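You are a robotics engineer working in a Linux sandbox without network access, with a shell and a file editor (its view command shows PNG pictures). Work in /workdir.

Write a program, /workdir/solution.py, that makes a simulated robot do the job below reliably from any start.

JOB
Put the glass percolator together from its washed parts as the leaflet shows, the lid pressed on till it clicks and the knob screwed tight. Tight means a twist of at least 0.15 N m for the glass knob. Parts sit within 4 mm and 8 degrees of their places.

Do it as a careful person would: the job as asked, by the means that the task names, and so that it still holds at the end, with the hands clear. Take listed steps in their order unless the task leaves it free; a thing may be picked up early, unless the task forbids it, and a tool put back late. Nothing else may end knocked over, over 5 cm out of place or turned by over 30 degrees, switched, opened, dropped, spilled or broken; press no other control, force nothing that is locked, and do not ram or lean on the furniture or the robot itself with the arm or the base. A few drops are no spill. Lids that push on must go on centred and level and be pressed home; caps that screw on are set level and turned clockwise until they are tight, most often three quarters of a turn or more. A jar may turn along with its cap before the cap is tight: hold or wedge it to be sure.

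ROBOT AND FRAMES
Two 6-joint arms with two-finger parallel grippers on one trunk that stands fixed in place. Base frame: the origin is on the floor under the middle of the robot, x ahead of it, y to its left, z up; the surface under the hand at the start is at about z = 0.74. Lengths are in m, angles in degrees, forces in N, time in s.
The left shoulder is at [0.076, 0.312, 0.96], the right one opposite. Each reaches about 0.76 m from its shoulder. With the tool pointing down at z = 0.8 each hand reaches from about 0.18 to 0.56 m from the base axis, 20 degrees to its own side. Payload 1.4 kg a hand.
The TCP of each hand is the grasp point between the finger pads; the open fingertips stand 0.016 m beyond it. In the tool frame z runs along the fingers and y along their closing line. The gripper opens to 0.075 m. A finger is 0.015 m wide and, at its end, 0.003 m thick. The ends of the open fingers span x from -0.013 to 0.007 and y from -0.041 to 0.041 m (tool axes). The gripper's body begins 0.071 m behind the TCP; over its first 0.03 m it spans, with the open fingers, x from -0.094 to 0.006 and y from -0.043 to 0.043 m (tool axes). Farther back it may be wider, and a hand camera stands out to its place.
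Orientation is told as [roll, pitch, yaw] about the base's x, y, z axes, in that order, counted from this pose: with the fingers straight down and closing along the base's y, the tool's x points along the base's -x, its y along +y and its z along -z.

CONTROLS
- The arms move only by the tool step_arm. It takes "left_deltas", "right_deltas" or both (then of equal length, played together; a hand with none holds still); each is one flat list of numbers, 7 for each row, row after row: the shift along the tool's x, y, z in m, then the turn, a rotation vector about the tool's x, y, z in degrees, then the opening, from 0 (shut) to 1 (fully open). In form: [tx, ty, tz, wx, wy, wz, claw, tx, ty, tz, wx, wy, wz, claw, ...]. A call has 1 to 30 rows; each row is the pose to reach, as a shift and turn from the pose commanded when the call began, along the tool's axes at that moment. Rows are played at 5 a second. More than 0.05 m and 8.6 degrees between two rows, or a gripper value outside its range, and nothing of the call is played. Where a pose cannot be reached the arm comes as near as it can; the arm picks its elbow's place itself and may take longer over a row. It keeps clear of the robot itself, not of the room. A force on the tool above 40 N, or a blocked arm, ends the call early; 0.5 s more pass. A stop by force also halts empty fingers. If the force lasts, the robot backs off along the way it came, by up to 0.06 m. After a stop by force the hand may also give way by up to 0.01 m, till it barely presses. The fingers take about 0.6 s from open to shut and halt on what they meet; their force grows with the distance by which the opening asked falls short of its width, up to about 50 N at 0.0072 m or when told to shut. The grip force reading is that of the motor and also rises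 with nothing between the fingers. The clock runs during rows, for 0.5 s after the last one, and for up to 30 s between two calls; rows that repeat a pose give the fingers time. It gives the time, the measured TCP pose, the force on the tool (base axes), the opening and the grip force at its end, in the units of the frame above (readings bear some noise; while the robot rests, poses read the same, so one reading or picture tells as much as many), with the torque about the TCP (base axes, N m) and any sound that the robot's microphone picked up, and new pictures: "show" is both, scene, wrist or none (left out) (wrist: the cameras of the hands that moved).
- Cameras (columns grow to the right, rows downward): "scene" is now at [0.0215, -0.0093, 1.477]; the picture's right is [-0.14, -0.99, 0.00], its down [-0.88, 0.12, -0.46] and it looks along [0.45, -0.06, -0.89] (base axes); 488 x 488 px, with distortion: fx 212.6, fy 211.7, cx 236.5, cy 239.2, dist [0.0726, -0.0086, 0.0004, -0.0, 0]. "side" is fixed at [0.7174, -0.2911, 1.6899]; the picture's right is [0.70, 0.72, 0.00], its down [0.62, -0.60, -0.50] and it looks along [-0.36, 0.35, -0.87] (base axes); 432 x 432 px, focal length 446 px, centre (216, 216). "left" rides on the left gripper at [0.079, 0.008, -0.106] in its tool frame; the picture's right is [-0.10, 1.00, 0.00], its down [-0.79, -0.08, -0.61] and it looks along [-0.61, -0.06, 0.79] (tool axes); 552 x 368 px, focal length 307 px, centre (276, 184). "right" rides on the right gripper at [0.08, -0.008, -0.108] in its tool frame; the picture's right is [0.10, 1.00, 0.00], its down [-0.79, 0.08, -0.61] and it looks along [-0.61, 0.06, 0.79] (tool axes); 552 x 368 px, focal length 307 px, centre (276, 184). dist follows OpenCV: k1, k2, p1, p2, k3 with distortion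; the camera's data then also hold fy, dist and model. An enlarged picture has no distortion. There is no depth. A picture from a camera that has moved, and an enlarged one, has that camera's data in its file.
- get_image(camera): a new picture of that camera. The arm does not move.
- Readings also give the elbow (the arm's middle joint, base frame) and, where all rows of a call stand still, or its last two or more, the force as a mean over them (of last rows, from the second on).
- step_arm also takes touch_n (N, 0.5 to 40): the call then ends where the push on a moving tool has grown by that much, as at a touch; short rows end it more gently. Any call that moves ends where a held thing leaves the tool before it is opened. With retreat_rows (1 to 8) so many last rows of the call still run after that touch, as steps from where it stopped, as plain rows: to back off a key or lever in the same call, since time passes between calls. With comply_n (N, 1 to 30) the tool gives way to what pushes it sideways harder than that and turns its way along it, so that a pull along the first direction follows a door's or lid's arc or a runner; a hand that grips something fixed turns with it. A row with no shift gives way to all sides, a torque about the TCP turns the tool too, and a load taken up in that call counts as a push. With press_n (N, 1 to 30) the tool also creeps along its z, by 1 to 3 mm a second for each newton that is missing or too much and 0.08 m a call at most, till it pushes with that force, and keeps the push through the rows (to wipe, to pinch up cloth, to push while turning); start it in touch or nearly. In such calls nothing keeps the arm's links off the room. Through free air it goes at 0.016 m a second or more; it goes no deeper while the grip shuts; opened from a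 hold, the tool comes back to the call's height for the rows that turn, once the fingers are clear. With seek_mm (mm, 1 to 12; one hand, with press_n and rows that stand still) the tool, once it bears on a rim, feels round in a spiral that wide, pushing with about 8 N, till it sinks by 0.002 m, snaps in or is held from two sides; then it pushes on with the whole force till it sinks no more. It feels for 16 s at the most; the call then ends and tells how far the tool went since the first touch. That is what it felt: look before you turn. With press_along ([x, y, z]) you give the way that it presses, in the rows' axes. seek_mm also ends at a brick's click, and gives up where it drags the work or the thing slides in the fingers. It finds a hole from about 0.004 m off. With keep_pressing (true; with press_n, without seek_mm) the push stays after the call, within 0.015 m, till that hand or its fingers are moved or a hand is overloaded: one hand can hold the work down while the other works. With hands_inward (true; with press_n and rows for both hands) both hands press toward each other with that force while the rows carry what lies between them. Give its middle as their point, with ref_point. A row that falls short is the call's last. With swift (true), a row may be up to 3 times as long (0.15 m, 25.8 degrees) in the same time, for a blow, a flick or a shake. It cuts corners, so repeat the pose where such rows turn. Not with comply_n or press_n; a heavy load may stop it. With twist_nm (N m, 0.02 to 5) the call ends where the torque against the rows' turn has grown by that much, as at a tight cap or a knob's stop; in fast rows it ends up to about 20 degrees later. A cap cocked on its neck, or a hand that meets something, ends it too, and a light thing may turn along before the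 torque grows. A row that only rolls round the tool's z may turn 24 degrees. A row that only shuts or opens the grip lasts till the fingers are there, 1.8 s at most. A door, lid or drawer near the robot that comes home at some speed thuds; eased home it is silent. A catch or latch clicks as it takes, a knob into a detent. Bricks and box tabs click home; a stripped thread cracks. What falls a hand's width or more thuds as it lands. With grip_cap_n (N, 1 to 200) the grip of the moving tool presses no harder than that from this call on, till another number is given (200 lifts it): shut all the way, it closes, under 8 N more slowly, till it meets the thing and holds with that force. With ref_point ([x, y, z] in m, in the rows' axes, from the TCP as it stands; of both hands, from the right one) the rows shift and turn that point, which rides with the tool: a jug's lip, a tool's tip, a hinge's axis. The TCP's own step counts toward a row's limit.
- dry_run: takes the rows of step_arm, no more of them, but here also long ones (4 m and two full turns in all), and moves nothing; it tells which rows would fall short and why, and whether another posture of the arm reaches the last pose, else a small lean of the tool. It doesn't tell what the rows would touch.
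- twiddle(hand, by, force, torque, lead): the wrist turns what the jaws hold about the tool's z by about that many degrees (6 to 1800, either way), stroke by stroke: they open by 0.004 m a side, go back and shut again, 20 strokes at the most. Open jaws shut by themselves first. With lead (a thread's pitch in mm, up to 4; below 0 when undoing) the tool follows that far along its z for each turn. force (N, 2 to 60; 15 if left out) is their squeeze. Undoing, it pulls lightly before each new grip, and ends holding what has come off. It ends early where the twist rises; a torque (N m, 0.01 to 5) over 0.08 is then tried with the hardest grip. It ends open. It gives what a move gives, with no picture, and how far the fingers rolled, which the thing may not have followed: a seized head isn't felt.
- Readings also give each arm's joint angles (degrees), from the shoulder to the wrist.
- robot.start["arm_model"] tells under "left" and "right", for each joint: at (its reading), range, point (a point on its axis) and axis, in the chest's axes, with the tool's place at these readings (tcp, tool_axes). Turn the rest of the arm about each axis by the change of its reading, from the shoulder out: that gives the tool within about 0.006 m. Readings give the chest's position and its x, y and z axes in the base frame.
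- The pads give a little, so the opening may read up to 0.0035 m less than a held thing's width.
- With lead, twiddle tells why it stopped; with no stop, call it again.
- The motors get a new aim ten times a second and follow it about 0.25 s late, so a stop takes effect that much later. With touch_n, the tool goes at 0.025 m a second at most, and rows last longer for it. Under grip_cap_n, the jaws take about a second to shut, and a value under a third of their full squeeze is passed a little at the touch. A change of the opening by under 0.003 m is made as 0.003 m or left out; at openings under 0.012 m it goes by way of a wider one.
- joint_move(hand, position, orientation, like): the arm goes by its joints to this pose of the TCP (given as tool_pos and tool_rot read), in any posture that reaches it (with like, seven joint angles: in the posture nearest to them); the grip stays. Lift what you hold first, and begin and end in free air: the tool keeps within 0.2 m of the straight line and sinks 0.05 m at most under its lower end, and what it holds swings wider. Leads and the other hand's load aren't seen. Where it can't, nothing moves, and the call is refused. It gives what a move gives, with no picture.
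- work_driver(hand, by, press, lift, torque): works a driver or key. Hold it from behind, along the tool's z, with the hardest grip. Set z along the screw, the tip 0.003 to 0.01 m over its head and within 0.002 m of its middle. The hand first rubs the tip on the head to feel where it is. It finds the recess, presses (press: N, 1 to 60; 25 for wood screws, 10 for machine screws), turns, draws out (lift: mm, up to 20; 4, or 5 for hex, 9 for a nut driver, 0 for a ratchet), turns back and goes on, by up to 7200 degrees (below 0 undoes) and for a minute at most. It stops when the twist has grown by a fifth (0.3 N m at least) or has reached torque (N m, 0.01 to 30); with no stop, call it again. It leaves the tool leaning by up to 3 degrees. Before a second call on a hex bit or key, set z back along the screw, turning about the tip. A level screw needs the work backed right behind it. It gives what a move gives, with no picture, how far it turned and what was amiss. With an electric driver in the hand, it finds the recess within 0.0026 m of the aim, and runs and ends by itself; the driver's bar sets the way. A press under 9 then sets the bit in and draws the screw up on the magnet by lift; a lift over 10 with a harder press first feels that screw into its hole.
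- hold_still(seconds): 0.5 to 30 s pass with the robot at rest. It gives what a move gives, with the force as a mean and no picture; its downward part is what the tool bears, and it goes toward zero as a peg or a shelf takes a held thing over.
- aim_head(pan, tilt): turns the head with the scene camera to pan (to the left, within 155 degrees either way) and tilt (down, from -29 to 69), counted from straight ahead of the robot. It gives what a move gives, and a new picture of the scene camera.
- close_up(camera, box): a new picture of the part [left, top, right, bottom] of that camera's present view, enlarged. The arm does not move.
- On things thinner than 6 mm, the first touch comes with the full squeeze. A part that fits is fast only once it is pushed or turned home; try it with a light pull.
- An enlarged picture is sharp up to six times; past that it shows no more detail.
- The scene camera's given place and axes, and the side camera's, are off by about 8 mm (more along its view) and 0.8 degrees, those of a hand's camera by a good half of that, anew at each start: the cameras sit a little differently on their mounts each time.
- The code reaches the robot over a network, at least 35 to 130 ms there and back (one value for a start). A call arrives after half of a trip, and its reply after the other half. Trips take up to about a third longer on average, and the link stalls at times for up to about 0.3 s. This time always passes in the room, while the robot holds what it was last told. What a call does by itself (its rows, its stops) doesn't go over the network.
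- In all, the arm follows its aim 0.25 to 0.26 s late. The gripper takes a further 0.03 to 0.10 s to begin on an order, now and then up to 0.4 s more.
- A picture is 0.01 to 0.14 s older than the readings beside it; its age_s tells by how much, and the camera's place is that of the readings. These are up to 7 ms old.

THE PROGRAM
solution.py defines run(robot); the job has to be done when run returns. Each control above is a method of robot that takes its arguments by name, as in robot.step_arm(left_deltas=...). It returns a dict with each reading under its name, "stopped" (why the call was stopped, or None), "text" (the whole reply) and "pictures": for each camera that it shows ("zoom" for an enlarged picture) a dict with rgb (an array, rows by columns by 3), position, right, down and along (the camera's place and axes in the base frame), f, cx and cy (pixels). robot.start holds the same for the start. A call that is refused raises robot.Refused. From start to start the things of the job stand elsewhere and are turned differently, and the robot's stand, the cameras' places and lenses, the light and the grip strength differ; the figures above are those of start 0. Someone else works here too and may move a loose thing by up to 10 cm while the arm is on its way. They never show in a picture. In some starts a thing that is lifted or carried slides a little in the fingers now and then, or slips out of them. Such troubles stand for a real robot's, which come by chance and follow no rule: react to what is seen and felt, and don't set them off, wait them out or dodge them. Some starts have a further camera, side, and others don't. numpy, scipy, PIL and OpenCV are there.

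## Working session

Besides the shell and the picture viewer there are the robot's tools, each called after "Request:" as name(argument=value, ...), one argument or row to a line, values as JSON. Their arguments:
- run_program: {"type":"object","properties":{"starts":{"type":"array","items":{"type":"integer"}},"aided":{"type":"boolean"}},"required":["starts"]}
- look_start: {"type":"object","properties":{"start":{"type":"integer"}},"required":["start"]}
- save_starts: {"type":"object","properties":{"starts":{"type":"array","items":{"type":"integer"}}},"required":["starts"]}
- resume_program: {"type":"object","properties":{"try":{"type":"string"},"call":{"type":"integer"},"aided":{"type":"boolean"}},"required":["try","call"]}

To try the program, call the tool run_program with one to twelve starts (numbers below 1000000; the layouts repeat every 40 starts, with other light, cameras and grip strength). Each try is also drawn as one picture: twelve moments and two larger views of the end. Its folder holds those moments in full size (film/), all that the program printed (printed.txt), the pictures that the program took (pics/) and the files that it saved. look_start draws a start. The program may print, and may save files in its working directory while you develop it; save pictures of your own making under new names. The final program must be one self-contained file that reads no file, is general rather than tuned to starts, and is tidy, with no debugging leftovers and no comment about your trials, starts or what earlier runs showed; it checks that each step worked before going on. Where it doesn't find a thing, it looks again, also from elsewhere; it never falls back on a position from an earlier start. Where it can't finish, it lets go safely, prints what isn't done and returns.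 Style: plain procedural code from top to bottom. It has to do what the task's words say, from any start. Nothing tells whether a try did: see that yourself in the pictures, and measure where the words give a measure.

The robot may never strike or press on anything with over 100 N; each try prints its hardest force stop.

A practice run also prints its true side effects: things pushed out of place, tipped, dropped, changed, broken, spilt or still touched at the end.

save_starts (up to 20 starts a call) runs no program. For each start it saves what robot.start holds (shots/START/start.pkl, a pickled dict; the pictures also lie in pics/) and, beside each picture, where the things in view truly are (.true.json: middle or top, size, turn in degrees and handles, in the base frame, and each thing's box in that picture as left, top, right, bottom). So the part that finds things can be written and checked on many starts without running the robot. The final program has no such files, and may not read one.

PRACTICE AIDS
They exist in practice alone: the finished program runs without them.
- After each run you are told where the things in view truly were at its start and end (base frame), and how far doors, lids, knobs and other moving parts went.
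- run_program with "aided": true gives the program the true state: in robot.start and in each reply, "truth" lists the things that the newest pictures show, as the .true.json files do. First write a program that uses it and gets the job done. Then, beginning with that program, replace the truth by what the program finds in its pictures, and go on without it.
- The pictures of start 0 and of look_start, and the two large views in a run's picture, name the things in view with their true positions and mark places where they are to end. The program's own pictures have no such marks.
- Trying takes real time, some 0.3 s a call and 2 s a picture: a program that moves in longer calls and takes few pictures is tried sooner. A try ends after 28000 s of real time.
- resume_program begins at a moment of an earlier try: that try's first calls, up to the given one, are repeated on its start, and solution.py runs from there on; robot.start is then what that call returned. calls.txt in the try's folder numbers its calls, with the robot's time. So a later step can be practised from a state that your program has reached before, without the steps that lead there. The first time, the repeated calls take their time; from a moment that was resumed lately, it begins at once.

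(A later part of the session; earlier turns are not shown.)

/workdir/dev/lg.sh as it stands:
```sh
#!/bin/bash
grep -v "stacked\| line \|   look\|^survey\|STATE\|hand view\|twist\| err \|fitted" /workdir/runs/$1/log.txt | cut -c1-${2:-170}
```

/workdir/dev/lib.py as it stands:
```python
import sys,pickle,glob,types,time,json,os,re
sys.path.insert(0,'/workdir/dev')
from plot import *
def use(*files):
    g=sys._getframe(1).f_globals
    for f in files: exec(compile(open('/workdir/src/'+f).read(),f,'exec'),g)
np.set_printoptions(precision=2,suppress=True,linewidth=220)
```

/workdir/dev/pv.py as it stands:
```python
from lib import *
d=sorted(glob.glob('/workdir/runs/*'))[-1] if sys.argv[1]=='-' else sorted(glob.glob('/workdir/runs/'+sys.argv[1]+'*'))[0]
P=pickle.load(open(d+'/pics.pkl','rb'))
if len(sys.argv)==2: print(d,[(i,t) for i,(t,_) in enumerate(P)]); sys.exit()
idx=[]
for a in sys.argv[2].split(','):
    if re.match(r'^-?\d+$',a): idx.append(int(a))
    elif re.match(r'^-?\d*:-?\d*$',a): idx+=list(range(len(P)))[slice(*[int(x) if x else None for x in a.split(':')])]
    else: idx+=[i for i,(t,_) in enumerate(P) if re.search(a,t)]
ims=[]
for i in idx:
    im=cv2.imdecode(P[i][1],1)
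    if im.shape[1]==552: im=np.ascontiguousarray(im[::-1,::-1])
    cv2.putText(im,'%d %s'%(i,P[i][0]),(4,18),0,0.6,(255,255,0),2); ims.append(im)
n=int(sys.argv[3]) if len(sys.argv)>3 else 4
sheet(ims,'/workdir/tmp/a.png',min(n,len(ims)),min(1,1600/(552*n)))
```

```bash
cd /workdir; cat src/g_pick.py
```

```text
# ---------------------------------------------------------------- taking a part

# The part's width where it is gripped, how high above its underside the fingertips go, and the squeeze in N.
GRIP = {STEM: (0.0078, 0.095, 30), SPRING: (0.013, 0.004, 10), COLLAR: (0.020, 0.0015, 20), BASKET: (0.0124, 0.024, 30),
        FILTER: (0.021, 0.006, 20), PLATE: (0.0176, 0.004, 20), LID: (0.028, 0.0195, 40), RING: (0.0045, -0.005, 12),
        KNOB: (0.038, 0.004, 30)}
# The share of its edges that a hand's camera has to find for the part to count as seen.
GOOD = {POT: 0.42, STEM: 0.3, SPRING: 0.25, COLLAR: 0.45, BASKET: 0.45, FILTER: 0.55, PLATE: 0.45, LID: 0.45,
        RING: 0.55, KNOB: 0.35}
# For a part that has tipped over: the tilts at which it rests, where along its axis it is gripped and its width there,
# and from how far askew it falls into the next better rest.
TIPPED = {STEM: ((100,), 0.095, 0.0078, 22), SPRING: ((90,), 0.009, 0.013, 15), COLLAR: ((90,), 0.0045, 0.020, 45),
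          BASKET: ((90, 180), 0.018, 0.060, 28), FILTER: ((131, 180), 0.001, 0.053, 65),
          PLATE: ((148, 180), 0.001, 0.059, 72), RING: ((24, 90), 0, 0.0045, 90), KNOB: ((90, 180), 0.010, 0.038, 25)}
PAD, TIP = np.array([-0.001, 0, 0.011]), FINGER_OUTLINE[2] * [1, 0, 1] / 1000
RING_WALL, SHUT = 0.0174, 0.0015
POT_BODY = np.array([[0.046, 0], [0.046, 0.13], [0, 0.13]])
YAWS = np.arange(-105, 106, 15.0)


def standing(pose):
    return pose[2, 2] > 0.8


def heart(name):
    """The point on the part's axis round which the most of it lies."""
    return UP * min(SIZE[name][1] / 2, 0.018)


def lowest(name, rot):
    """How far the part reaches down from its origin when it is turned like this."""
    profile = MODELS[name]["profile"] if name != SPRING else np.array([[0.0065, 0], [0.0065, 0.018]])
    return (profile @ [-np.hypot(*rot[:2, 2]), rot[2, 2]]).min()


def resting(name, at, yaw, tilt):
    """The pose of a part that rests with its heart over that point and its top tilted toward that yaw."""
    rot = Rotation.from_euler("yz", [tilt, yaw], degrees=True).as_matrix()
    return frame(rot, at - np.r_[(rot @ heart(name))[:2], lowest(name, rot)])


def foot(name, pose, yaw=0.0):
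    """The point that a grip of the part is reckoned from: the middle of its underside, if it stands."""
    ground = pose[2, 3] + lowest(name, pose[:3, :3])
    if name == RING:
        # On its blocks the ring has room beneath it. It is gripped a little inside of its wall's middle,
        # so that it can only tip toward the far side.
        wall = pose[2, 3] - RING_WALL * level(yaw - 90) @ pose[:3, 2]
        ground = -np.inf if ground > TABLE + 0.016 else ground - 0.0005
        return np.r_[(pose[:3, 3] + 0.001 * level(yaw + 90))[:2], max(wall, ground - GRIP[name][1])]
    if standing(pose) or name not in TIPPED:
        return pose[:3, 3]
    at = carry(pose, UP * TIPPED[name][1])
    return np.r_[at[:2], max(at[2] - 0.007, ground + 0.0015) - GRIP[name][1]]


def grip_pose(name, at, yaw, pitch):
    """The tool's pose that grips the part when it stands at that point."""
    rot = attitude(yaw, pitch)
    pos = at - rot @ (PAD + [0.002, RING_WALL, 0] if name == RING else PAD)
    pos[..., 2] = at[..., 2] + GRIP[name][1] - (rot[..., 2, :] @ FINGER_OUTLINE[1:3].T / 1000).min(-1)
    return frame(rot, pos)


def wide_gap(name, stands=True):
    if stands:
        return GRIP[name][0] + (0.014 if name in (BASKET, RING) else 0.02)
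    return min(TIPPED[name][2] + 0.02, FULL_GAP)


def stand_off(name, at):
    """From where the hand comes to a part: from above, and from the front where the part is close to the robot."""
    return UP * (0.06 if name == STEM else 0.045) + level(0) * np.clip(0.26 - at[..., :1], 0, 0.04)


def postures(world, arm, goals, away, gap, skip):
    """Joint angles for these tool poses, and a cost for each:
    it has to be reached, also so far away, with room round it."""
    shape, cost = goals.shape[:-2], np.full(goals.shape[:-2], np.inf)
    q, high = np.zeros(shape + (6,)), np.zeros(shape + (6,))
    ok = np.hypot(*np.moveaxis(carry(goals, np.array([[-0.044, 0, -0.17]]))[..., 0, :2] - arm["base"][:2], -1, 0)) < 0.6
    for poses, out in ((goals, q), (shifted(goals, away), high)):
        if ok.any():
            out[ok], miss = inverse(arm, poses[ok], None if out is q else q[ok])
            ok[ok] = miss < 0.001
    if ok.any():
        room = np.minimum(*(clearance(world, arm, each[ok], gap, None, skip) for each in (q, high)))
        straight = np.maximum(ELBOW[0] + 18 - np.minimum(q[ok][:, 2], high[ok][:, 2]), 0)
        cost[ok] = np.abs(q[ok][:, 5]) / 100 + (straight / 9) ** 2 + crowding(room)
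    return q, cost


def vantage(world, arm, goals, points, aside, gap):
    """Joint angles from which the hand's camera takes in these points and so much round them, with few of them
    behind the hand or the pot: for the first of these tool poses that will do, or for one that is farther back
    or leans less."""
    poses, cost = [], []
    for rank, goal in enumerate(goals):
        for back in (0, 0.025, 0.05, 0.08):
            for lean in (0, 10, 20):
                rot = turn(goal[:3, 1] * np.radians(lean)) @ goal[:3, :3]
                poses.append(frame(rot, goal[:3, 3] - back * np.cross(goal[:3, 1], UP)))
                cost.append(rank / len(goals) + back / 0.06 + lean / 15)
    q, miss = inverse(arm, np.array(poses))
    around = (points[:, None] + aside * level(np.arange(0, 360, 90))).reshape(-1, 3)
    own = [carry(arm["grasp"], MODELS[arm["held"]]["at"])] if arm["held"] else []
    hulls = [ConvexHull(corners).equations for corners in hand_bodies(gap) + own]
    for k, pose in enumerate(poses):
        uv = project(dict(arm["lens"], camera=pose @ arm["mount"]), around)[0]
        in_tool = carry(np.linalg.inv(pose), points)
        hidden = np.any([behind_hull(planes, in_tool, arm["mount"][:3, 3]) for planes in hulls], 0)
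        if POT in world["parts"]:
            pot = pot_axis(world)
            hidden |= behind_solid(POT_BODY, points - pot, carry(pose, arm["mount"][:3, 3]) - pot)
        outside = np.maximum(np.maximum(-uv, uv - arm["lens"]["size"]), 0).max()
        cost[k] += min(outside / 15, 20) + 12 * hidden.mean() ** 2
    cost += np.minimum(crowding(clearance(world, arm, q, gap, load(arm))), 50) + 1000 * (miss > 0.002)
    if cost.min() > 50:
        raise Trouble("the %s hand has no room to look" % arm["hand"])
    return q[cost.argmin()]


def spun(pose, angles):
    return [pose @ frame(turn(UP * np.radians(angle)), np.zeros(3)) for angle in angles]


def locate_spring(pose, pic, aside):
    """The spring's turns are all alike, so it fits nearly as well farther away and tilted: try such poses as well."""
    m = MODELS[SPRING]
    found = locate(m, spun(pose, range(0, 360, 30)), pic, aside, aside, spin=20)
    for _ in range(2):
        middle, axis = carry(found[0], heart(SPRING)), found[0][:3, 2]
        way = unit(middle - pic["camera"][:3, 3])
        deeper = np.linspace(-0.01, 0.01, 5)[:, None]
        rots = turn(11 * deeper * np.sign(way @ axis) * unit(np.cross(way, axis)))
        guesses = frame(rots, middle + deeper * way - rots @ middle) @ found[0]
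        best = locate(m, [each for guess in guesses for each in spun(guess, (-35, 0, 35))], pic, 0.002, 0, 16, spin=20)
        if best[1] < found[1] + 0.01:
            break
        found = best
    return found


def look(arm, name, pose, aside, solids=()):
    """Find the part near that pose in a new picture.
    Gives its pose, the share of it that was found, and the covariance."""
    m = MODELS[name]
    pic = snap(arm, carry(pose, m["at"][m["at"][:, 2] > 0.1] if name == POT else m["at"]), aside + 0.003)
    pic["solids"] = solids
    if name == SPRING:
        return locate_spring(pose, pic, aside)
    found = locate(m, [pose], pic, aside, aside)
    if aside > 0.01 and found[1] < GOOD[name] + 0.15:
        middle = carry(pose, m["at"].mean(0))
        rots = turn(level(np.arange(0, 360, 45)) * np.radians(4))
        again = locate(m, frame(rots, middle - rots @ middle) @ pose, pic, aside, aside, 8)
        return max(found, again, key=lambda x: x[1])
    # Of two fits that are about as good, the one that is nearer to what was expected is kept.
    near = fit(m, pose, [pic], (0.01, 0.01, 0.01, 6, 6, 0.01), spans=(4, 3, 2, 2))
    return near if near[1] > found[1] - 0.05 else found


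def look_tipped(arm, name, at, aside):
    """Find the part near that point in any of the ways in which it can rest. Upright is the likeliest."""
    pic, finds = snap(arm, at[None] + heart(name), aside + max(SIZE[name])), []
    yaws = range(0, 180 if name == SPRING else 360, 5 if name == STEM else 10)
    for tilt in (0, *TIPPED[name][0]):
        poses = [resting(name, at, yaw, tilt) for yaw in (yaws if tilt % 180 else [0])]
        if name == SPRING:
            poses = [each for pose in poses for each in spun(pose, (0, 90, 180, 270))]
        deep = 0 if tilt % 180 else 0.02
        finds.append(locate(MODELS[name], poses, pic, aside, deep, 12, spin=30 if name == SPRING else 0.01))
    return max(finds, key=lambda x: x[1] + 0.03 * standing(x[0]))


def reach(arm, goal, **options):
    """Move the tool in a straight line to that pose, or as near to it as the joints allow."""
    now = tool_pose(arm)
    share = np.linspace(0, 1, 2 + int(np.linalg.norm(goal[:3, 3] - now[:3, 3]) / 0.012))[1:, None]
    rots = turn(share * turn_of(goal[:3, :3] @ now[:3, :3].T)) @ now[:3, :3]
    line = frame(rots, now[:3, 3] + share * (goal[:3, 3] - now[:3, 3]))
    path, miss = inverse(arm, line, joints(arm), 1.0)
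    if miss.max() > 0.015:
        raise Trouble("the %s hand does not reach so far" % arm["hand"])
    glide(arm, path, **options)


def rise(arm, by, **options):
    reach(arm, shifted(tool_pose(arm), UP * by), **options)


def settle(arm, point, goal, aside, deep):
    """Bring a point that rides with the tool to the goal, within so much aside and so much in height."""
    for _ in range(3):
        miss = goal - carry(tool_pose(arm), point)
        if np.hypot(*miss[:2]) < aside and abs(miss[2]) < deep:
            break
        tolerance = np.array([aside * 80, deep * 110, 9, aside * 150, 9, 9])
        creep(arm, way_to(arm, point, goal, [0, 1, 3]), tolerance)


def look_swung(arm, name):
    """Find the held part where it has swung round in the fingers. The ring can also roll round its own wall."""
    m, angles = MODELS[name], np.radians(np.arange(-60, 61, 12))
    rots = turn([[roll, pitch, 0] for roll in (angles if name == RING else [0]) for pitch in angles])
    poses = tool_pose(arm) @ frame(rots, PAD - rots @ PAD) @ arm["grasp"]
    pic = snap(arm, carry(poses, m["at"][::20]).reshape(-1, 3), 0.005)
    return locate(m, poses, pic, 0.008, 0, 12, tilt=12, spin=20 if name == SPRING else 0.01)


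def see_grip(arm):
    """See how the part lies in the fingers. Gives whether that is still about as it was gripped."""
    name, before = arm["held"], tool_pose(arm) @ arm["grasp"]
    if arm["opening"] < max(GRIP[name][0] * 0.6 - 0.002, SHUT):
        raise Trouble("the %s is not in the fingers" % name)
    found = look(arm, name, before, 0.004)
    if found[1] < GOOD[name] + 0.08:
        found = max(found, look(arm, name, before, 0.02), key=lambda x: x[1])
    if found[1] < GOOD[name] * 0.7:
        found = look_swung(arm, name)
        if found[1] < GOOD[name]:
            return False
    arm["grasp"] = np.linalg.inv(tool_pose(arm)) @ found[0]
    return angle_between(found[0][:3, 2], before[:3, 2]) < 18


def check_grip(arm):
    arm["slipped"] = not see_grip(arm)
    if arm["slipped"]:
        raise Trouble("the %s has slipped in the fingers" % arm["held"])


def on_table(arm, name, pose):
    """A fit that puts the part well under the table's top has the wrong scale: bring it up along the line of sight."""
    under = TABLE - pose[2, 3] - lowest(name, pose[:3, :3])
    line = carry(pose, heart(name)) - carry(tool_pose(arm), arm["mount"][:3, 3])
    return shifted(pose, line * under / line[2]) if under > 0.011 else pose


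def sight(world, arm, name):
    """Find the part from where the hand is about to take it, and note where it stands or lies."""
    pose, rough = world["parts"][name], name in world["rough"]
    aside = unsure(arm, pose[:3, 3]) + 0.008 * rough
    seen, score, cov = look(arm, name, pose, aside)
    enough = GOOD[name] + 0.22 * (rough or name == world["handled"])
    at, eye = carry(pose, heart(name)), carry(tool_pose(arm), arm["mount"][:3, 3])
    for window in (aside, 0.006) if name in TIPPED and score < enough else ():
        # First a wide look, then a close one at the best find.
        tipped = look_tipped(arm, name, np.r_[at[:2], rests_on(world, None, at)], window)
        seen, score, cov = tipped if tipped[1] > score + 0.03 else (seen, score, cov)
        line = carry(seen, heart(name)) - eye
        at = eye + line * (at[2] - eye[2]) / line[2]
    if score < GOOD[name]:
        world["not at"].append((name, pose[:3, 3]))
        del world["parts"][name]
        distrust(arm)
        raise Trouble("the %s is not where it was" % name)
    if min(seen[2, 2], pose[2, 2]) > 0.98:
        seen = learn(arm, seen, cov, pose[:3, 3], 12 if rough else 3)
    world["parts"][name] = on_table(arm, name, seen)
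    world["rough"].discard(name)
    return world["parts"][name]


def sight_again(arm, name, pose):
    """Find the part from close by. Near the robot its platform may hide half of it."""
    seen, score, _ = look(arm, name, pose, 0.006)
    if score < GOOD[name] + 0.15:
        wider = look(arm, name, pose, 0.015)
        seen, score, _ = wider if wider[1] > score + 0.03 else (seen, score, _)
    if score < GOOD[name] * (0.85 if pose[0, 3] > 0.24 else 0.5):
        raise Trouble("the %s is not under the hand" % name)
    # A weak fit that is far off is worth less than what was seen before.
    far = np.linalg.norm(carry(seen - pose, heart(name))) > 0.007
    return pose if far and score < GOOD[name] else on_table(arm, name, seen)


def grip(arm, name, pose):
    """Shut the fingers on the part that is at this pose. They draw it to their middle."""
    set_gap(arm, 0, grip_cap_n=GRIP[name][2])
    send(arm, [arm["aim"]] * 3)
    grasp = np.linalg.inv(tool_pose(arm)) @ pose
    centring = RING_WALL * (name == RING) - carry(grasp, UP * (GRIP[name][1] + 0.006))[1]
    arm["held"], arm["grasp"] = name, shifted(grasp, [0, centring, 0])


def pick(world, arm, name, yaw, pitch):
    """Take the part and lift it. Gives False, with nothing touched, if it turns out to lie otherwise than was thought,
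    or too far away."""
    before = world["parts"][name]
    at, gap = foot(name, before, yaw), wide_gap(name, standing(before))
    above = shifted(grip_pose(name, at, yaw, pitch), stand_off(name, at))
    points, wider = carry(before, MODELS[name]["at"][::9]), min(gap + 0.015, FULL_GAP)
    world["failed"].append((arm["hand"], yaw, pitch))
    travel(world, arm, vantage(world, arm, [above], points, unsure(arm, at) / 2, wider), wider)
    seen = sight(world, arm, name)
    if standing(seen) != standing(before) or not standing(seen) and angle_between(seen[:3, 2], before[:3, 2]) > 30:
        world["failed"].pop()
        return False
    if 0.25 < np.hypot(*seen[:2, 2]) and not standing(seen):
        yaw += (heading(seen[:3, 2]) - yaw + 90) % 180 - 90
    goal = grip_pose(name, foot(name, seen, yaw), yaw, pitch)
    if inverse(arm, goal, joints(arm), 1.0)[1] > 0.002:
        return False
    above = shifted(goal, stand_off(name, at))
    if np.linalg.norm(above - tool_pose(arm)) > 0.2 or np.hypot(*(above - tool_pose(arm))[:2, 3]) > 0.015:
        reach(arm, above)
    for height in (SIZE[name][1] - GRIP[name][1] + 0.005 if standing(seen) else 0.02, 0):
        goal = shifted(grip_pose(name, foot(name, seen, yaw), yaw, pitch), UP * height)
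        reach(arm, goal, gap=gap, pace=0.5, free=height > 0)
        if height == 0:
            settle(arm, PAD, carry(goal, PAD), 0.001, 0.003)
        seen = sight_again(arm, name, seen)
    goal = grip_pose(name, foot(name, seen, yaw), yaw, pitch)
    settle(arm, PAD, carry(goal, PAD), 0.001 if name == RING else 0.0015, 0.0015)
    grip(arm, name, seen)
    del world["parts"][name]
    world["not at"], world["over pot"], world["handled"] = [], None, name
    rise(arm, 0.015, pace=0.5)
    reach(arm, shifted(goal, stand_off(name, at)))
    arm["slipped"] = not see_grip(arm)
    world["failed"] = world["failed"][-1:] if arm["slipped"] else []
    return True


def let_go(arm, gap):
    set_gap(arm, gap)
    arm["held"], arm["slipped"] = None, False


def put_down(world, arm, at, yaw, pitch):
    """Set the held part on the table at that point."""
    name, rot = arm["held"], attitude(yaw, pitch)
    axis = rot @ arm["grasp"][:3, 2]
    if abs(axis[2]) > 0.8:
        askew = turn_of(swing(axis, UP * np.sign(axis[2])))
        rot = turn(askew * min(1, np.radians(5) / np.linalg.norm(askew))) @ rot
    held = frame(rot, np.zeros(3)) @ arm["grasp"]
    low = min(held[2, 3] + lowest(name, held[:3, :3]), (FINGER_OUTLINE @ rot[2]).min() / 1000)
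    goal = frame(rot, at - np.r_[carry(held, heart(name))[:2], low])
    travel(world, arm, inverse(arm, shifted(goal, UP * 0.03))[0])
    reach(arm, shifted(goal, UP * -0.003), pace=0.3, free=False)
    note("down", name)
    held = tool_pose(arm) @ arm["grasp"]
    let_go(arm, min(arm["opening"] + (0.014 if name in (BASKET, RING) else 0.02), FULL_GAP))
    tilt = min(angle_between(held[:3, 2], way) for way in ((UP, -UP) if name in (SPRING, COLLAR) else (UP,)))
    rest = 0 if name not in TIPPED or tilt < TIPPED[name][3] + 10 else TIPPED[name][0][0]
    world["parts"][name] = resting(name, np.r_[carry(held, heart(name))[:2], TABLE], heading(held[:3, 2]), rest)
    world["rough"].add(name)
    world["over pot"] = None
    rise(arm, max(0.04, TABLE + max(SIZE[name]) + 0.035 - tool_pose(arm)[2, 3]), pace=0.5)
```

```bash
cd /workdir; dev/lg.sh 065_start106 220
```

```text
  98 route spring cost=7.69 left=1.0 yaw=-36.47 pitch=-22.0 goal=[  0.46   0.12   0.74 -24.19 -22.  ]
  tipped basket spring s0.27 at [500.39 225.59 730.33] axis [-0.69  0.72  0.09]
  tipped basket spring s0.36 at [494.39 234.89 748.42] axis [-0.7   0.72 -0.06]
  104 route spring cost=6.0 left=1.0 yaw=314.25 pitch=-46.0 goal=[   0.34    0.06    0.74 -100.56   36.  ]
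  !! 143 stopped in row 3 (left hand): the force on the tool passed its limit at 40 N (the readings are from after the stop); the commanded pose is now the measured one []
PRINT 143 basket spring: the left arm stopped: stopped in row 3 (left hand): the force on the tool passed its limit at 40 N (the readings are from after the stop); the commanded pose is now the measured one
  144 trouble spring  true-pot [ 99.55 474.15] z -2 tilt 90 F [-2. -0.  1.]
  157 route spring cost=7.71 left=1.0 yaw=-36.47 pitch=-22.0 goal=[  0.46   0.12   0.74 -24.19 -22.  ]
  tipped basket spring s0.29 at [496.91 231.52 742.54] axis [-0.69  0.72 -0.  ]
  tipped basket spring s0.38 at [494.8  234.72 748.23] axis [-0.7   0.71 -0.06]
  162 route spring cost=7.6 left=1.0 yaw=314.29 pitch=-46.0 goal=[   0.34    0.06    0.74 -100.56   36.  ]
  190 picked spring grasp=[-6.89 -0.32 20.49] open=12.5 pitch=42.72 roll=1.38 true-pot [ 99.55 474.15] z 41 tilt 90 | bel [ 80.66 461.18  54.55] F [ 0. -0. -0.]
  194 down spring  true-pot [-41.45 296.15] z 5 tilt 5 | bel [-73.34 284.89  -1.66] F [-1. -2.  2.]
  196 route spring cost=0.39 left=0.0 yaw=51.98 pitch=-22.0 goal=0.0
  tipped basket spring s0.44 at [373.78  53.19 746.08] axis [-0.15  0.99  0.05]
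  tipped basket spring s0.45 at [372.3   51.5  748.01] axis [-0.08  1.   -0.03]
  203 route spring cost=3.26 left=0.0 yaw=98.38 pitch=-46.0 goal=[  0.34   0.     0.74 -13.01  36.  ]
  218 picked spring grasp=[ 7.65 -0.36  5.8 ] open=12.9 pitch=-136.08 roll=0.91 true-pot [-39.45 284.15] z 41 tilt 90 | bel [-40.   278.66  51.01] F [-0.  0.  0.]
  222 down spring  true-pot [-66.45 228.15] z 2 tilt 4 | bel [-69.64 230.33  21.48] F [-1.  0.  2.]
  224 route spring cost=0.39 left=0.0 yaw=46.84 pitch=-22.0 goal=0.0
  236 picked spring grasp=[ 3.41 -0.07 21.54] open=12.9 pitch=-20.73 roll=-0.04 true-pot [-62.45 231.15] z 47 tilt 0 | bel [-63.95 235.31  47.15] F [ 1.  2. -1.]
  273 entered spring ok=1.0 true-pot [1.55 0.15] z 141 tilt 2 | bel [  0.79  -0.54 142.31] F [ 0. -0.  0.]
  275 lowered spring  true-pot [1.55 0.15] z 74 tilt 1 | bel [ 1.09 -0.33 74.6 ] F [-1. -0. -1.]
  278 released spring  true-pot [1.55 0.15] z 62 tilt 0 F [-1. -0. -1.]
PRINT 281 giving up: upto
PRINT 283 not done: brass collar, coffee basket, mesh filter, spreader plate, pot lid, sealing ring, glass knob
PRINT 284 END 432s [('stem', 4, 0), ('spring', 62, 0), ('collar', 0, 0), ('basket', 0, 0), ('filter', 0, 0), ('plate', 0, 0), ('lid', 0, 0), ('ring', 20, 0), ('knob', 0, 0)]
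peak MB 416
```

```bash
cd /workdir; sed -n 1,45p runs/065_start106/moves.txt | cut -c1-250; python3 dev/pv.py 065_start106 0:16 4
```

```text
99 r park>travel>travel>glide n30 aim [-83.11  -5.15 105.66  78.61  92.56  -9.43] q [-82.68  -5.89 106.82  77.51  91.89  -8.4 ] tcp [ 110.2 -494.4  990.1] F [ 0. -1.  0.] sag [ 0.04 -0.13 -0.34  0.02  0.03 -0.02]
101 l pick>travel>travel>glide n40 aim [  5.2   40.89  90.98  29.25  78.45 -28.94] q [  4.68  39.32  92.47  30.37  78.61 -29.7 ] tcp [505.2 251.7 803. ] F [-1. -0. -0.] sag [-0.07  0.1  -0.09  0.    0.   -0.06]
105 l pick>travel>travel>glide n12 aim [ -2.51  29.62 122.2   -4.84  56.79 -38.32] q [ -1.96  28.71 121.37  -3.52  58.03 -37.51] tcp [480.6 248.6 796.8] F [-1. -1. -0.] sag [-0.07  0.1  -0.19  0.    0.   -0.06]
107 l pick>pick>reach>glide n7 aim [ -1.06  33.83 123.11 -10.5   59.29 -35.83] q [ -1.57  32.6  122.2   -8.9   58.23 -36.51] tcp [482.3 245.8 774.9] F [-1. -1. -0.] sag [-0.05 -0.02 -0.19 -0.   -0.02 -0.01]
110 l pick>pick>reach>glide n6 aim [ -2.65  36.94 124.51 -14.92  56.9  -38.15] q [ -2.15  34.96 123.86 -12.72  56.94 -37.11] tcp [476.9 246.6 759. ] F [-4.  1.  4.] sag [-0.05 -0.05 -0.19 -0.06 -0.02 -0.01]
111 l pick>pick>settle>creep n3 aim [ -3.08  37.58 123.68 -15.77  56.92 -37.12] q [ -2.42  35.06 123.88 -12.92  56.32 -37.01] tcp [477.  246.9 759.2] F [-3.  1.  6.] sag [-0.05 -0.05 -0.19 -0.06 -0.02 -0.01]
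112 l pick>pick>settle>creep n3 aim [ -2.5   37.81 123.68 -15.99  56.92 -37.12] q [ -2.38  35.07 123.91 -12.99  56.28 -36.8 ] tcp [476.8 246.4 759.2] F [-5.  2.  7.] sag [-0.05 -0.05 -0.19 -0.06 -0.02 -0.01]
113 l pick>pick>settle>creep n3 aim [ -2.5   38.06 123.68 -16.22  56.92 -37.12] q [ -2.44  35.07 123.9  -13.    56.31 -36.7 ] tcp [476.9 246.8 759.2] F [-5.  2.  7.] sag [-0.05 -0.05 -0.19 -0.06 -0.02 -0.01]
114 l pick>pick>settle>creep n3 aim [ -2.5   38.31 123.68 -16.47  56.92 -37.12] q [ -2.55  35.08 123.89 -13.    56.21 -36.7 ] tcp [477.  247.4 759.3] F [-5.  2.  9.] sag [-0.05 -0.05 -0.19 -0.06 -0.02 -0.01]
115 l pick>pick>settle>creep n3 aim [ -1.96  38.56 123.68 -16.72  56.92 -37.12] q [ -2.57  35.09 123.92 -13.09  56.12 -36.7 ] tcp [477.  247.3 759.3] F [-5.  1.  8.] sag [-0.05 -0.05 -0.19 -0.06 -0.02 -0.01]
116 l pick>pick>settle>creep n3 aim [ -1.87  38.81 123.68 -16.95  56.92 -37.12] q [ -2.54  35.08 123.92 -13.09  56.11 -36.7 ] tcp [477.  247.  759.4] F [-5.  2.  8.] sag [-0.05 -0.05 -0.19 -0.06 -0.02 -0.01]
117 l pick>pick>settle>creep n3 aim [ -1.84  39.06 123.68 -17.2   56.92 -37.12] q [ -2.67  35.13 123.9  -13.09  55.91 -36.8 ] tcp [477.1 247.5 759.4] F [-6.  1.  7.] sag [-0.05 -0.05 -0.19 -0.06 -0.02 -0.01]
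118 l pick>pick>settle>creep n3 aim [ -1.67  39.3  123.68 -17.26  56.92 -37.12] q [ -2.6   35.22 123.85 -13.23  55.81 -36.61] tcp [477.4 246.6 759.3] F [-5.  2.  9.] sag [-0.05 -0.05 -0.19 -0.06 -0.02 -0.01]
119 l pick>pick>settle>creep n3 aim [ -1.62  39.45 123.68 -17.23  56.92 -37.12] q [ -2.66  35.24 123.89 -13.31  55.63 -36.61] tcp [477.3 246.6 759.3] F [-5.  2.  9.] sag [-0.05 -0.05 -0.19 -0.06 -0.02 -0.01]
120 l pick>pick>settle>creep n3 aim [ -1.47  39.45 123.68 -17.22  56.92 -37.12] q [ -2.7   35.21 123.86 -13.22  55.61 -36.6 ] tcp [477.3 246.8 759.5] F [-5.  1.  7.] sag [-0.05 -0.05 -0.19 -0.06 -0.02 -0.01]
121 l pick>pick>settle>creep n3 aim [ -3.65  39.86 123.68 -17.81  55.59 -36.62] q [ -3.49  35.68 123.88 -13.82  53.72 -36.21] tcp [477.1 247.3 759.3] F [-6.  3.  8.] sag [-0.05 -0.05 -0.19 -0.06 -0.02 -0.01]
122 l pick>pick>settle>creep n3 aim [ -1.81  39.77 123.68 -17.69  55.59 -36.62] q [ -3.46  35.68 123.88 -13.82  53.71 -36.21] tcp [477.1 247.1 759.3] F [-5.  2.  8.] sag [-0.05 -0.05 -0.19 -0.06 -0.02 -0.01]
123 l pick>pick>settle>creep n3 aim [ -1.81  39.76 123.68 -17.69  55.59 -36.62] q [ -3.47  35.71 123.86 -13.82  53.7  -36.2 ] tcp [477.1 247.1 759.2] F [-7.  1. 10.] sag [-0.05 -0.05 -0.19 -0.06 -0.02 -0.01]
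124 l pick>pick>settle>creep n3 aim [ -1.81  39.76 123.68 -17.69  55.59 -36.62] q [ -3.42  35.71 123.85 -13.83  53.82 -36.21] tcp [477.2 247.1 759.1] F [-6.  2.  8.] sag [-0.05 -0.05 -0.19 -0.06 -0.02 -0.01]
125 l pick>pick>settle>creep n3 aim [ -1.82  39.76 123.68 -17.69  55.59 -36.62] q [ -3.46  35.72 123.84 -13.83  53.74 -36.21] tcp [477.3 247.2 759.2] F [-6.  2.  8.] sag [-0.05 -0.05 -0.19 -0.06 -0.02 -0.01]
126 l pick>pick>settle>creep n3 aim [ -1.81  39.76 123.68 -17.69  55.59 -36.62] q [ -3.42  35.7  123.85 -13.83  53.82 -36.21] tcp [477.3 247.1 759.2] F [-6.  2.  8.] sag [-0.05 -0.05 -0.19 -0.06 -0.02 -0.01]
127 l pick>pick>settle>creep n3 aim [ -1.82  39.76 123.68 -17.69  55.59 -36.62] q [ -3.4   35.73 123.79 -13.8   53.81 -36.1 ] tcp [477.4 246.9 759.2] F [-6.  1.  7.] sag [-0.05 -0.05 -0.19 -0.06 -0.02 -0.01]
128 l pick>pick>settle>creep n3 aim [ -1.82  39.76 123.68 -17.69  55.59 -36.62] q [ -3.42  35.75 123.78 -13.81  53.82 -36.11] tcp [477.5 247.1 759.1] F [-7.  2. 10.] sag [-0.05 -0.05 -0.19 -0.06 -0.02 -0.01]
129 l pick>pick>settle>creep n3 aim [ -1.82  39.75 123.68 -17.69  55.59 -36.62] q [ -3.41  35.74 123.81 -13.9   53.81 -36.1 ] tcp [477.6 247.  759.2] F [-5.  2.  8.] sag [-0.05 -0.05 -0.19 -0.06 -0.02 -0.01]
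130 l pick>pick>settle>creep n3 aim [ -1.82  39.75 123.68 -17.67  55.59 -36.62] q [ -3.45  35.76 123.8  -13.9   53.73 -36.11] tcp [477.6 247.1 759.2] F [-6.  2.  8.] sag [-0.05 -0.05 -0.19 -0.06 -0.02 -0.01]
131 l pick>pick>settle>creep n3 aim [ -4.24  40.35 123.61 -18.36  53.72 -36.12] q [ -4.4   36.3  123.76 -14.52  51.41 -35.9 ] tcp [477.5 247.8 759.4] F [-6.  3.  8.] sag [-0.05 -0.05 -0.19 -0.06 -0.02 -0.01]
132 l pick>pick>settle>creep n3 aim [ -2.52  40.25 123.61 -18.24  53.72 -36.12] q [ -4.37  36.33 123.76 -14.62  51.44 -35.81] tcp [477.7 247.6 759.3] F [-6.  2.  8.] sag [-0.05 -0.05 -0.19 -0.06 -0.02 -0.01]
133 l pick>pick>settle>creep n3 aim [ -2.53  40.24 123.61 -18.22  53.72 -36.12] q [ -4.32  36.32 123.77 -14.72  51.52 -35.81] tcp [478.  247.5 759.4] F [-5.  2.  6.] sag [-0.05 -0.05 -0.19 -0.06 -0.02 -0.01]
134 l pick>pick>settle>creep n3 aim [ -2.53  40.24 123.61 -18.2   53.72 -36.12] q [ -4.29  36.32 123.79 -14.81  51.6  -35.8 ] tcp [478.2 247.5 759.4] F [-5.  1.  7.] sag [-0.05 -0.05 -0.19 -0.06 -0.02 -0.01]
135 l pick>pick>settle>creep n3 aim [ -2.54  40.24 123.61 -18.18  53.72 -36.12] q [ -4.27  36.28 123.8  -14.8   51.72 -35.8 ] tcp [478.3 247.7 759.5] F [-5.  1.  7.] sag [-0.05 -0.05 -0.19 -0.06 -0.02 -0.01]
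136 l pick>pick>settle>creep n3 aim [ -2.54  40.25 123.61 -18.19  53.72 -36.12] q [ -4.26  36.28 123.81 -14.89  51.71 -35.8 ] tcp [478.5 247.6 759.6] F [-4.  1.  6.] sag [-0.05 -0.05 -0.19 -0.06 -0.02 -0.01]
137 l pick>pick>settle>creep n3 aim [ -2.55  40.25 123.61 -18.17  53.72 -36.12] q [ -4.23  36.31 123.79 -14.91  51.72 -35.8 ] tcp [478.6 247.4 759.5] F [-6.  2.  8.] sag [-0.05 -0.05 -0.19 -0.06 -0.02 -0.01]
138 l pick>pick>settle>creep n3 aim [ -2.55  40.24 123.61 -18.16  53.72 -36.12] q [ -4.24  36.32 123.78 -14.91  51.72 -35.81] tcp [478.7 247.5 759.5] F [-7.  1.  7.] sag [-0.05 -0.05 -0.19 -0.06 -0.02 -0.01]
139 l pick>pick>settle>creep n3 aim [ -2.55  40.24 123.61 -18.16  53.72 -36.12] q [ -4.24  36.32 123.78 -14.91  51.72 -35.81] tcp [478.7 247.5 759.5] F [-5.  2.  7.] sag [-0.05 -0.05 -0.19 -0.06 -0.02 -0.01]
140 l pick>pick>settle>creep n3 aim [ -2.55  40.24 123.61 -18.16  53.72 -36.12] q [ -4.24  36.33 123.77 -14.92  51.73 -35.81] tcp [478.8 247.5 759.5] F [-4.  1.  7.] sag [-0.05 -0.05 -0.19 -0.06 -0.02 -0.01]
143 l pick>pick>settle>creep n3 aim [ -1.77  41.65 123.58 -23.02  51.71 -35.82] q [ -4.27  37.04 123.74 -17.53  51.31 -35.61] tcp [485.2 247.  759.8] F [-2. -0.  1.] sag [-0.05 -0.05 -0.19 -0.06 -0.02 -0.01]
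145 l recover>back_off>back_off>glide n20 aim [ -4.21  11.88 108.32  21.74  51.4  -35.46] q [ -4.25  13.99 109.14  20.83  51.31 -35.5 ] tcp [485.4 247.1 931.9] F [1. 1. 0.] sag [-0.05 -0.05 -0.19 -0.06 -0.02 -0.01]
147 l park>travel>travel>glide n42 aim [-74.5   -4.37 104.98  80.89  92.07   2.04] q [-73.05  -5.31 105.84  79.85  91.44   1.79] tcp [113.7 492.9 989.6] F [-1.  0.  0.] sag [-0.05 -0.17 -0.11 -0.14 -0.02 -0.01]
159 l pick>travel>travel>glide n40 aim [  5.2   40.59  91.01  29.12  78.33 -29.18] q [  4.89  39.44  91.98  30.86  78.51 -30.  ] tcp [505.8 249.9 804. ] F [0. 0. 0.] sag [-0.17 -0.17 -0.08 -0.16 -0.12 -0.13]
163 l pick>travel>travel>glide n12 aim [ -2.67  29.36 122.13  -5.02  56.8  -38.16] q [ -1.79  28.28 121.39  -3.    58.19 -37.2 ] tcp [479.5 247.6 798.6] F [0. 0. 0.] sag [-0.17 -0.2  -0.07 -0.16 -0.12 -0.13]
165 l pick>pick>reach>glide n7 aim [ -2.16  32.74 123.11  -9.76  57.14 -37.08] q [ -1.84  31.41 122.21  -7.19  58.21 -37.2 ] tcp [480.3 248.  780.1] F [-0.  0.  0.] sag [-0.17 -0.23 -0.09 -0.28 -0.16 -0.14]
168 l pick>pick>reach>glide n7 aim [ -1.48  36.69 123.68 -14.53  57.5  -36.46] q [ -1.69  35.05 123.19 -12.31  58.21 -36.9 ] tcp [480.1 246.7 759.3] F [-1.  0.  2.] sag [-0.17 -0.2  -0.09 -0.4  -0.16 -0.14]
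169 l pick>pick>settle>creep n3 aim [ -1.84  38.78 123.1  -16.6   58.04 -37.04] q [ -1.84  35.14 123.21 -12.5   57.82 -36.9 ] tcp [480.3 246.8 759.3] F [-4.  1.  6.] sag [-0.17 -0.2  -0.09 -0.4  -0.16 -0.14]
170 l pick>pick>settle>creep n3 aim [ -0.66  35.19 123.1  -16.56  58.04 -37.04] q [ -1.05  35.1  123.19 -13.7   57.92 -36.9 ] tcp [484.2 241.4 761.8] F [ 1.  1. -0.] sag [-0.17 -0.2  -0.09 -0.4  -0.16 -0.14]
171 l pick>pick>settle>creep n3 aim [ -2.2   35.19 123.1  -12.16  58.04 -37.04] q [ -1.31  35.07 123.24 -13.28  57.89 -36.9 ] tcp [482.7 243.2 761.1] F [-0.  0. -1.] sag [-0.17 -0.2  -0.09 -0.4  -0.16 -0.14]
```

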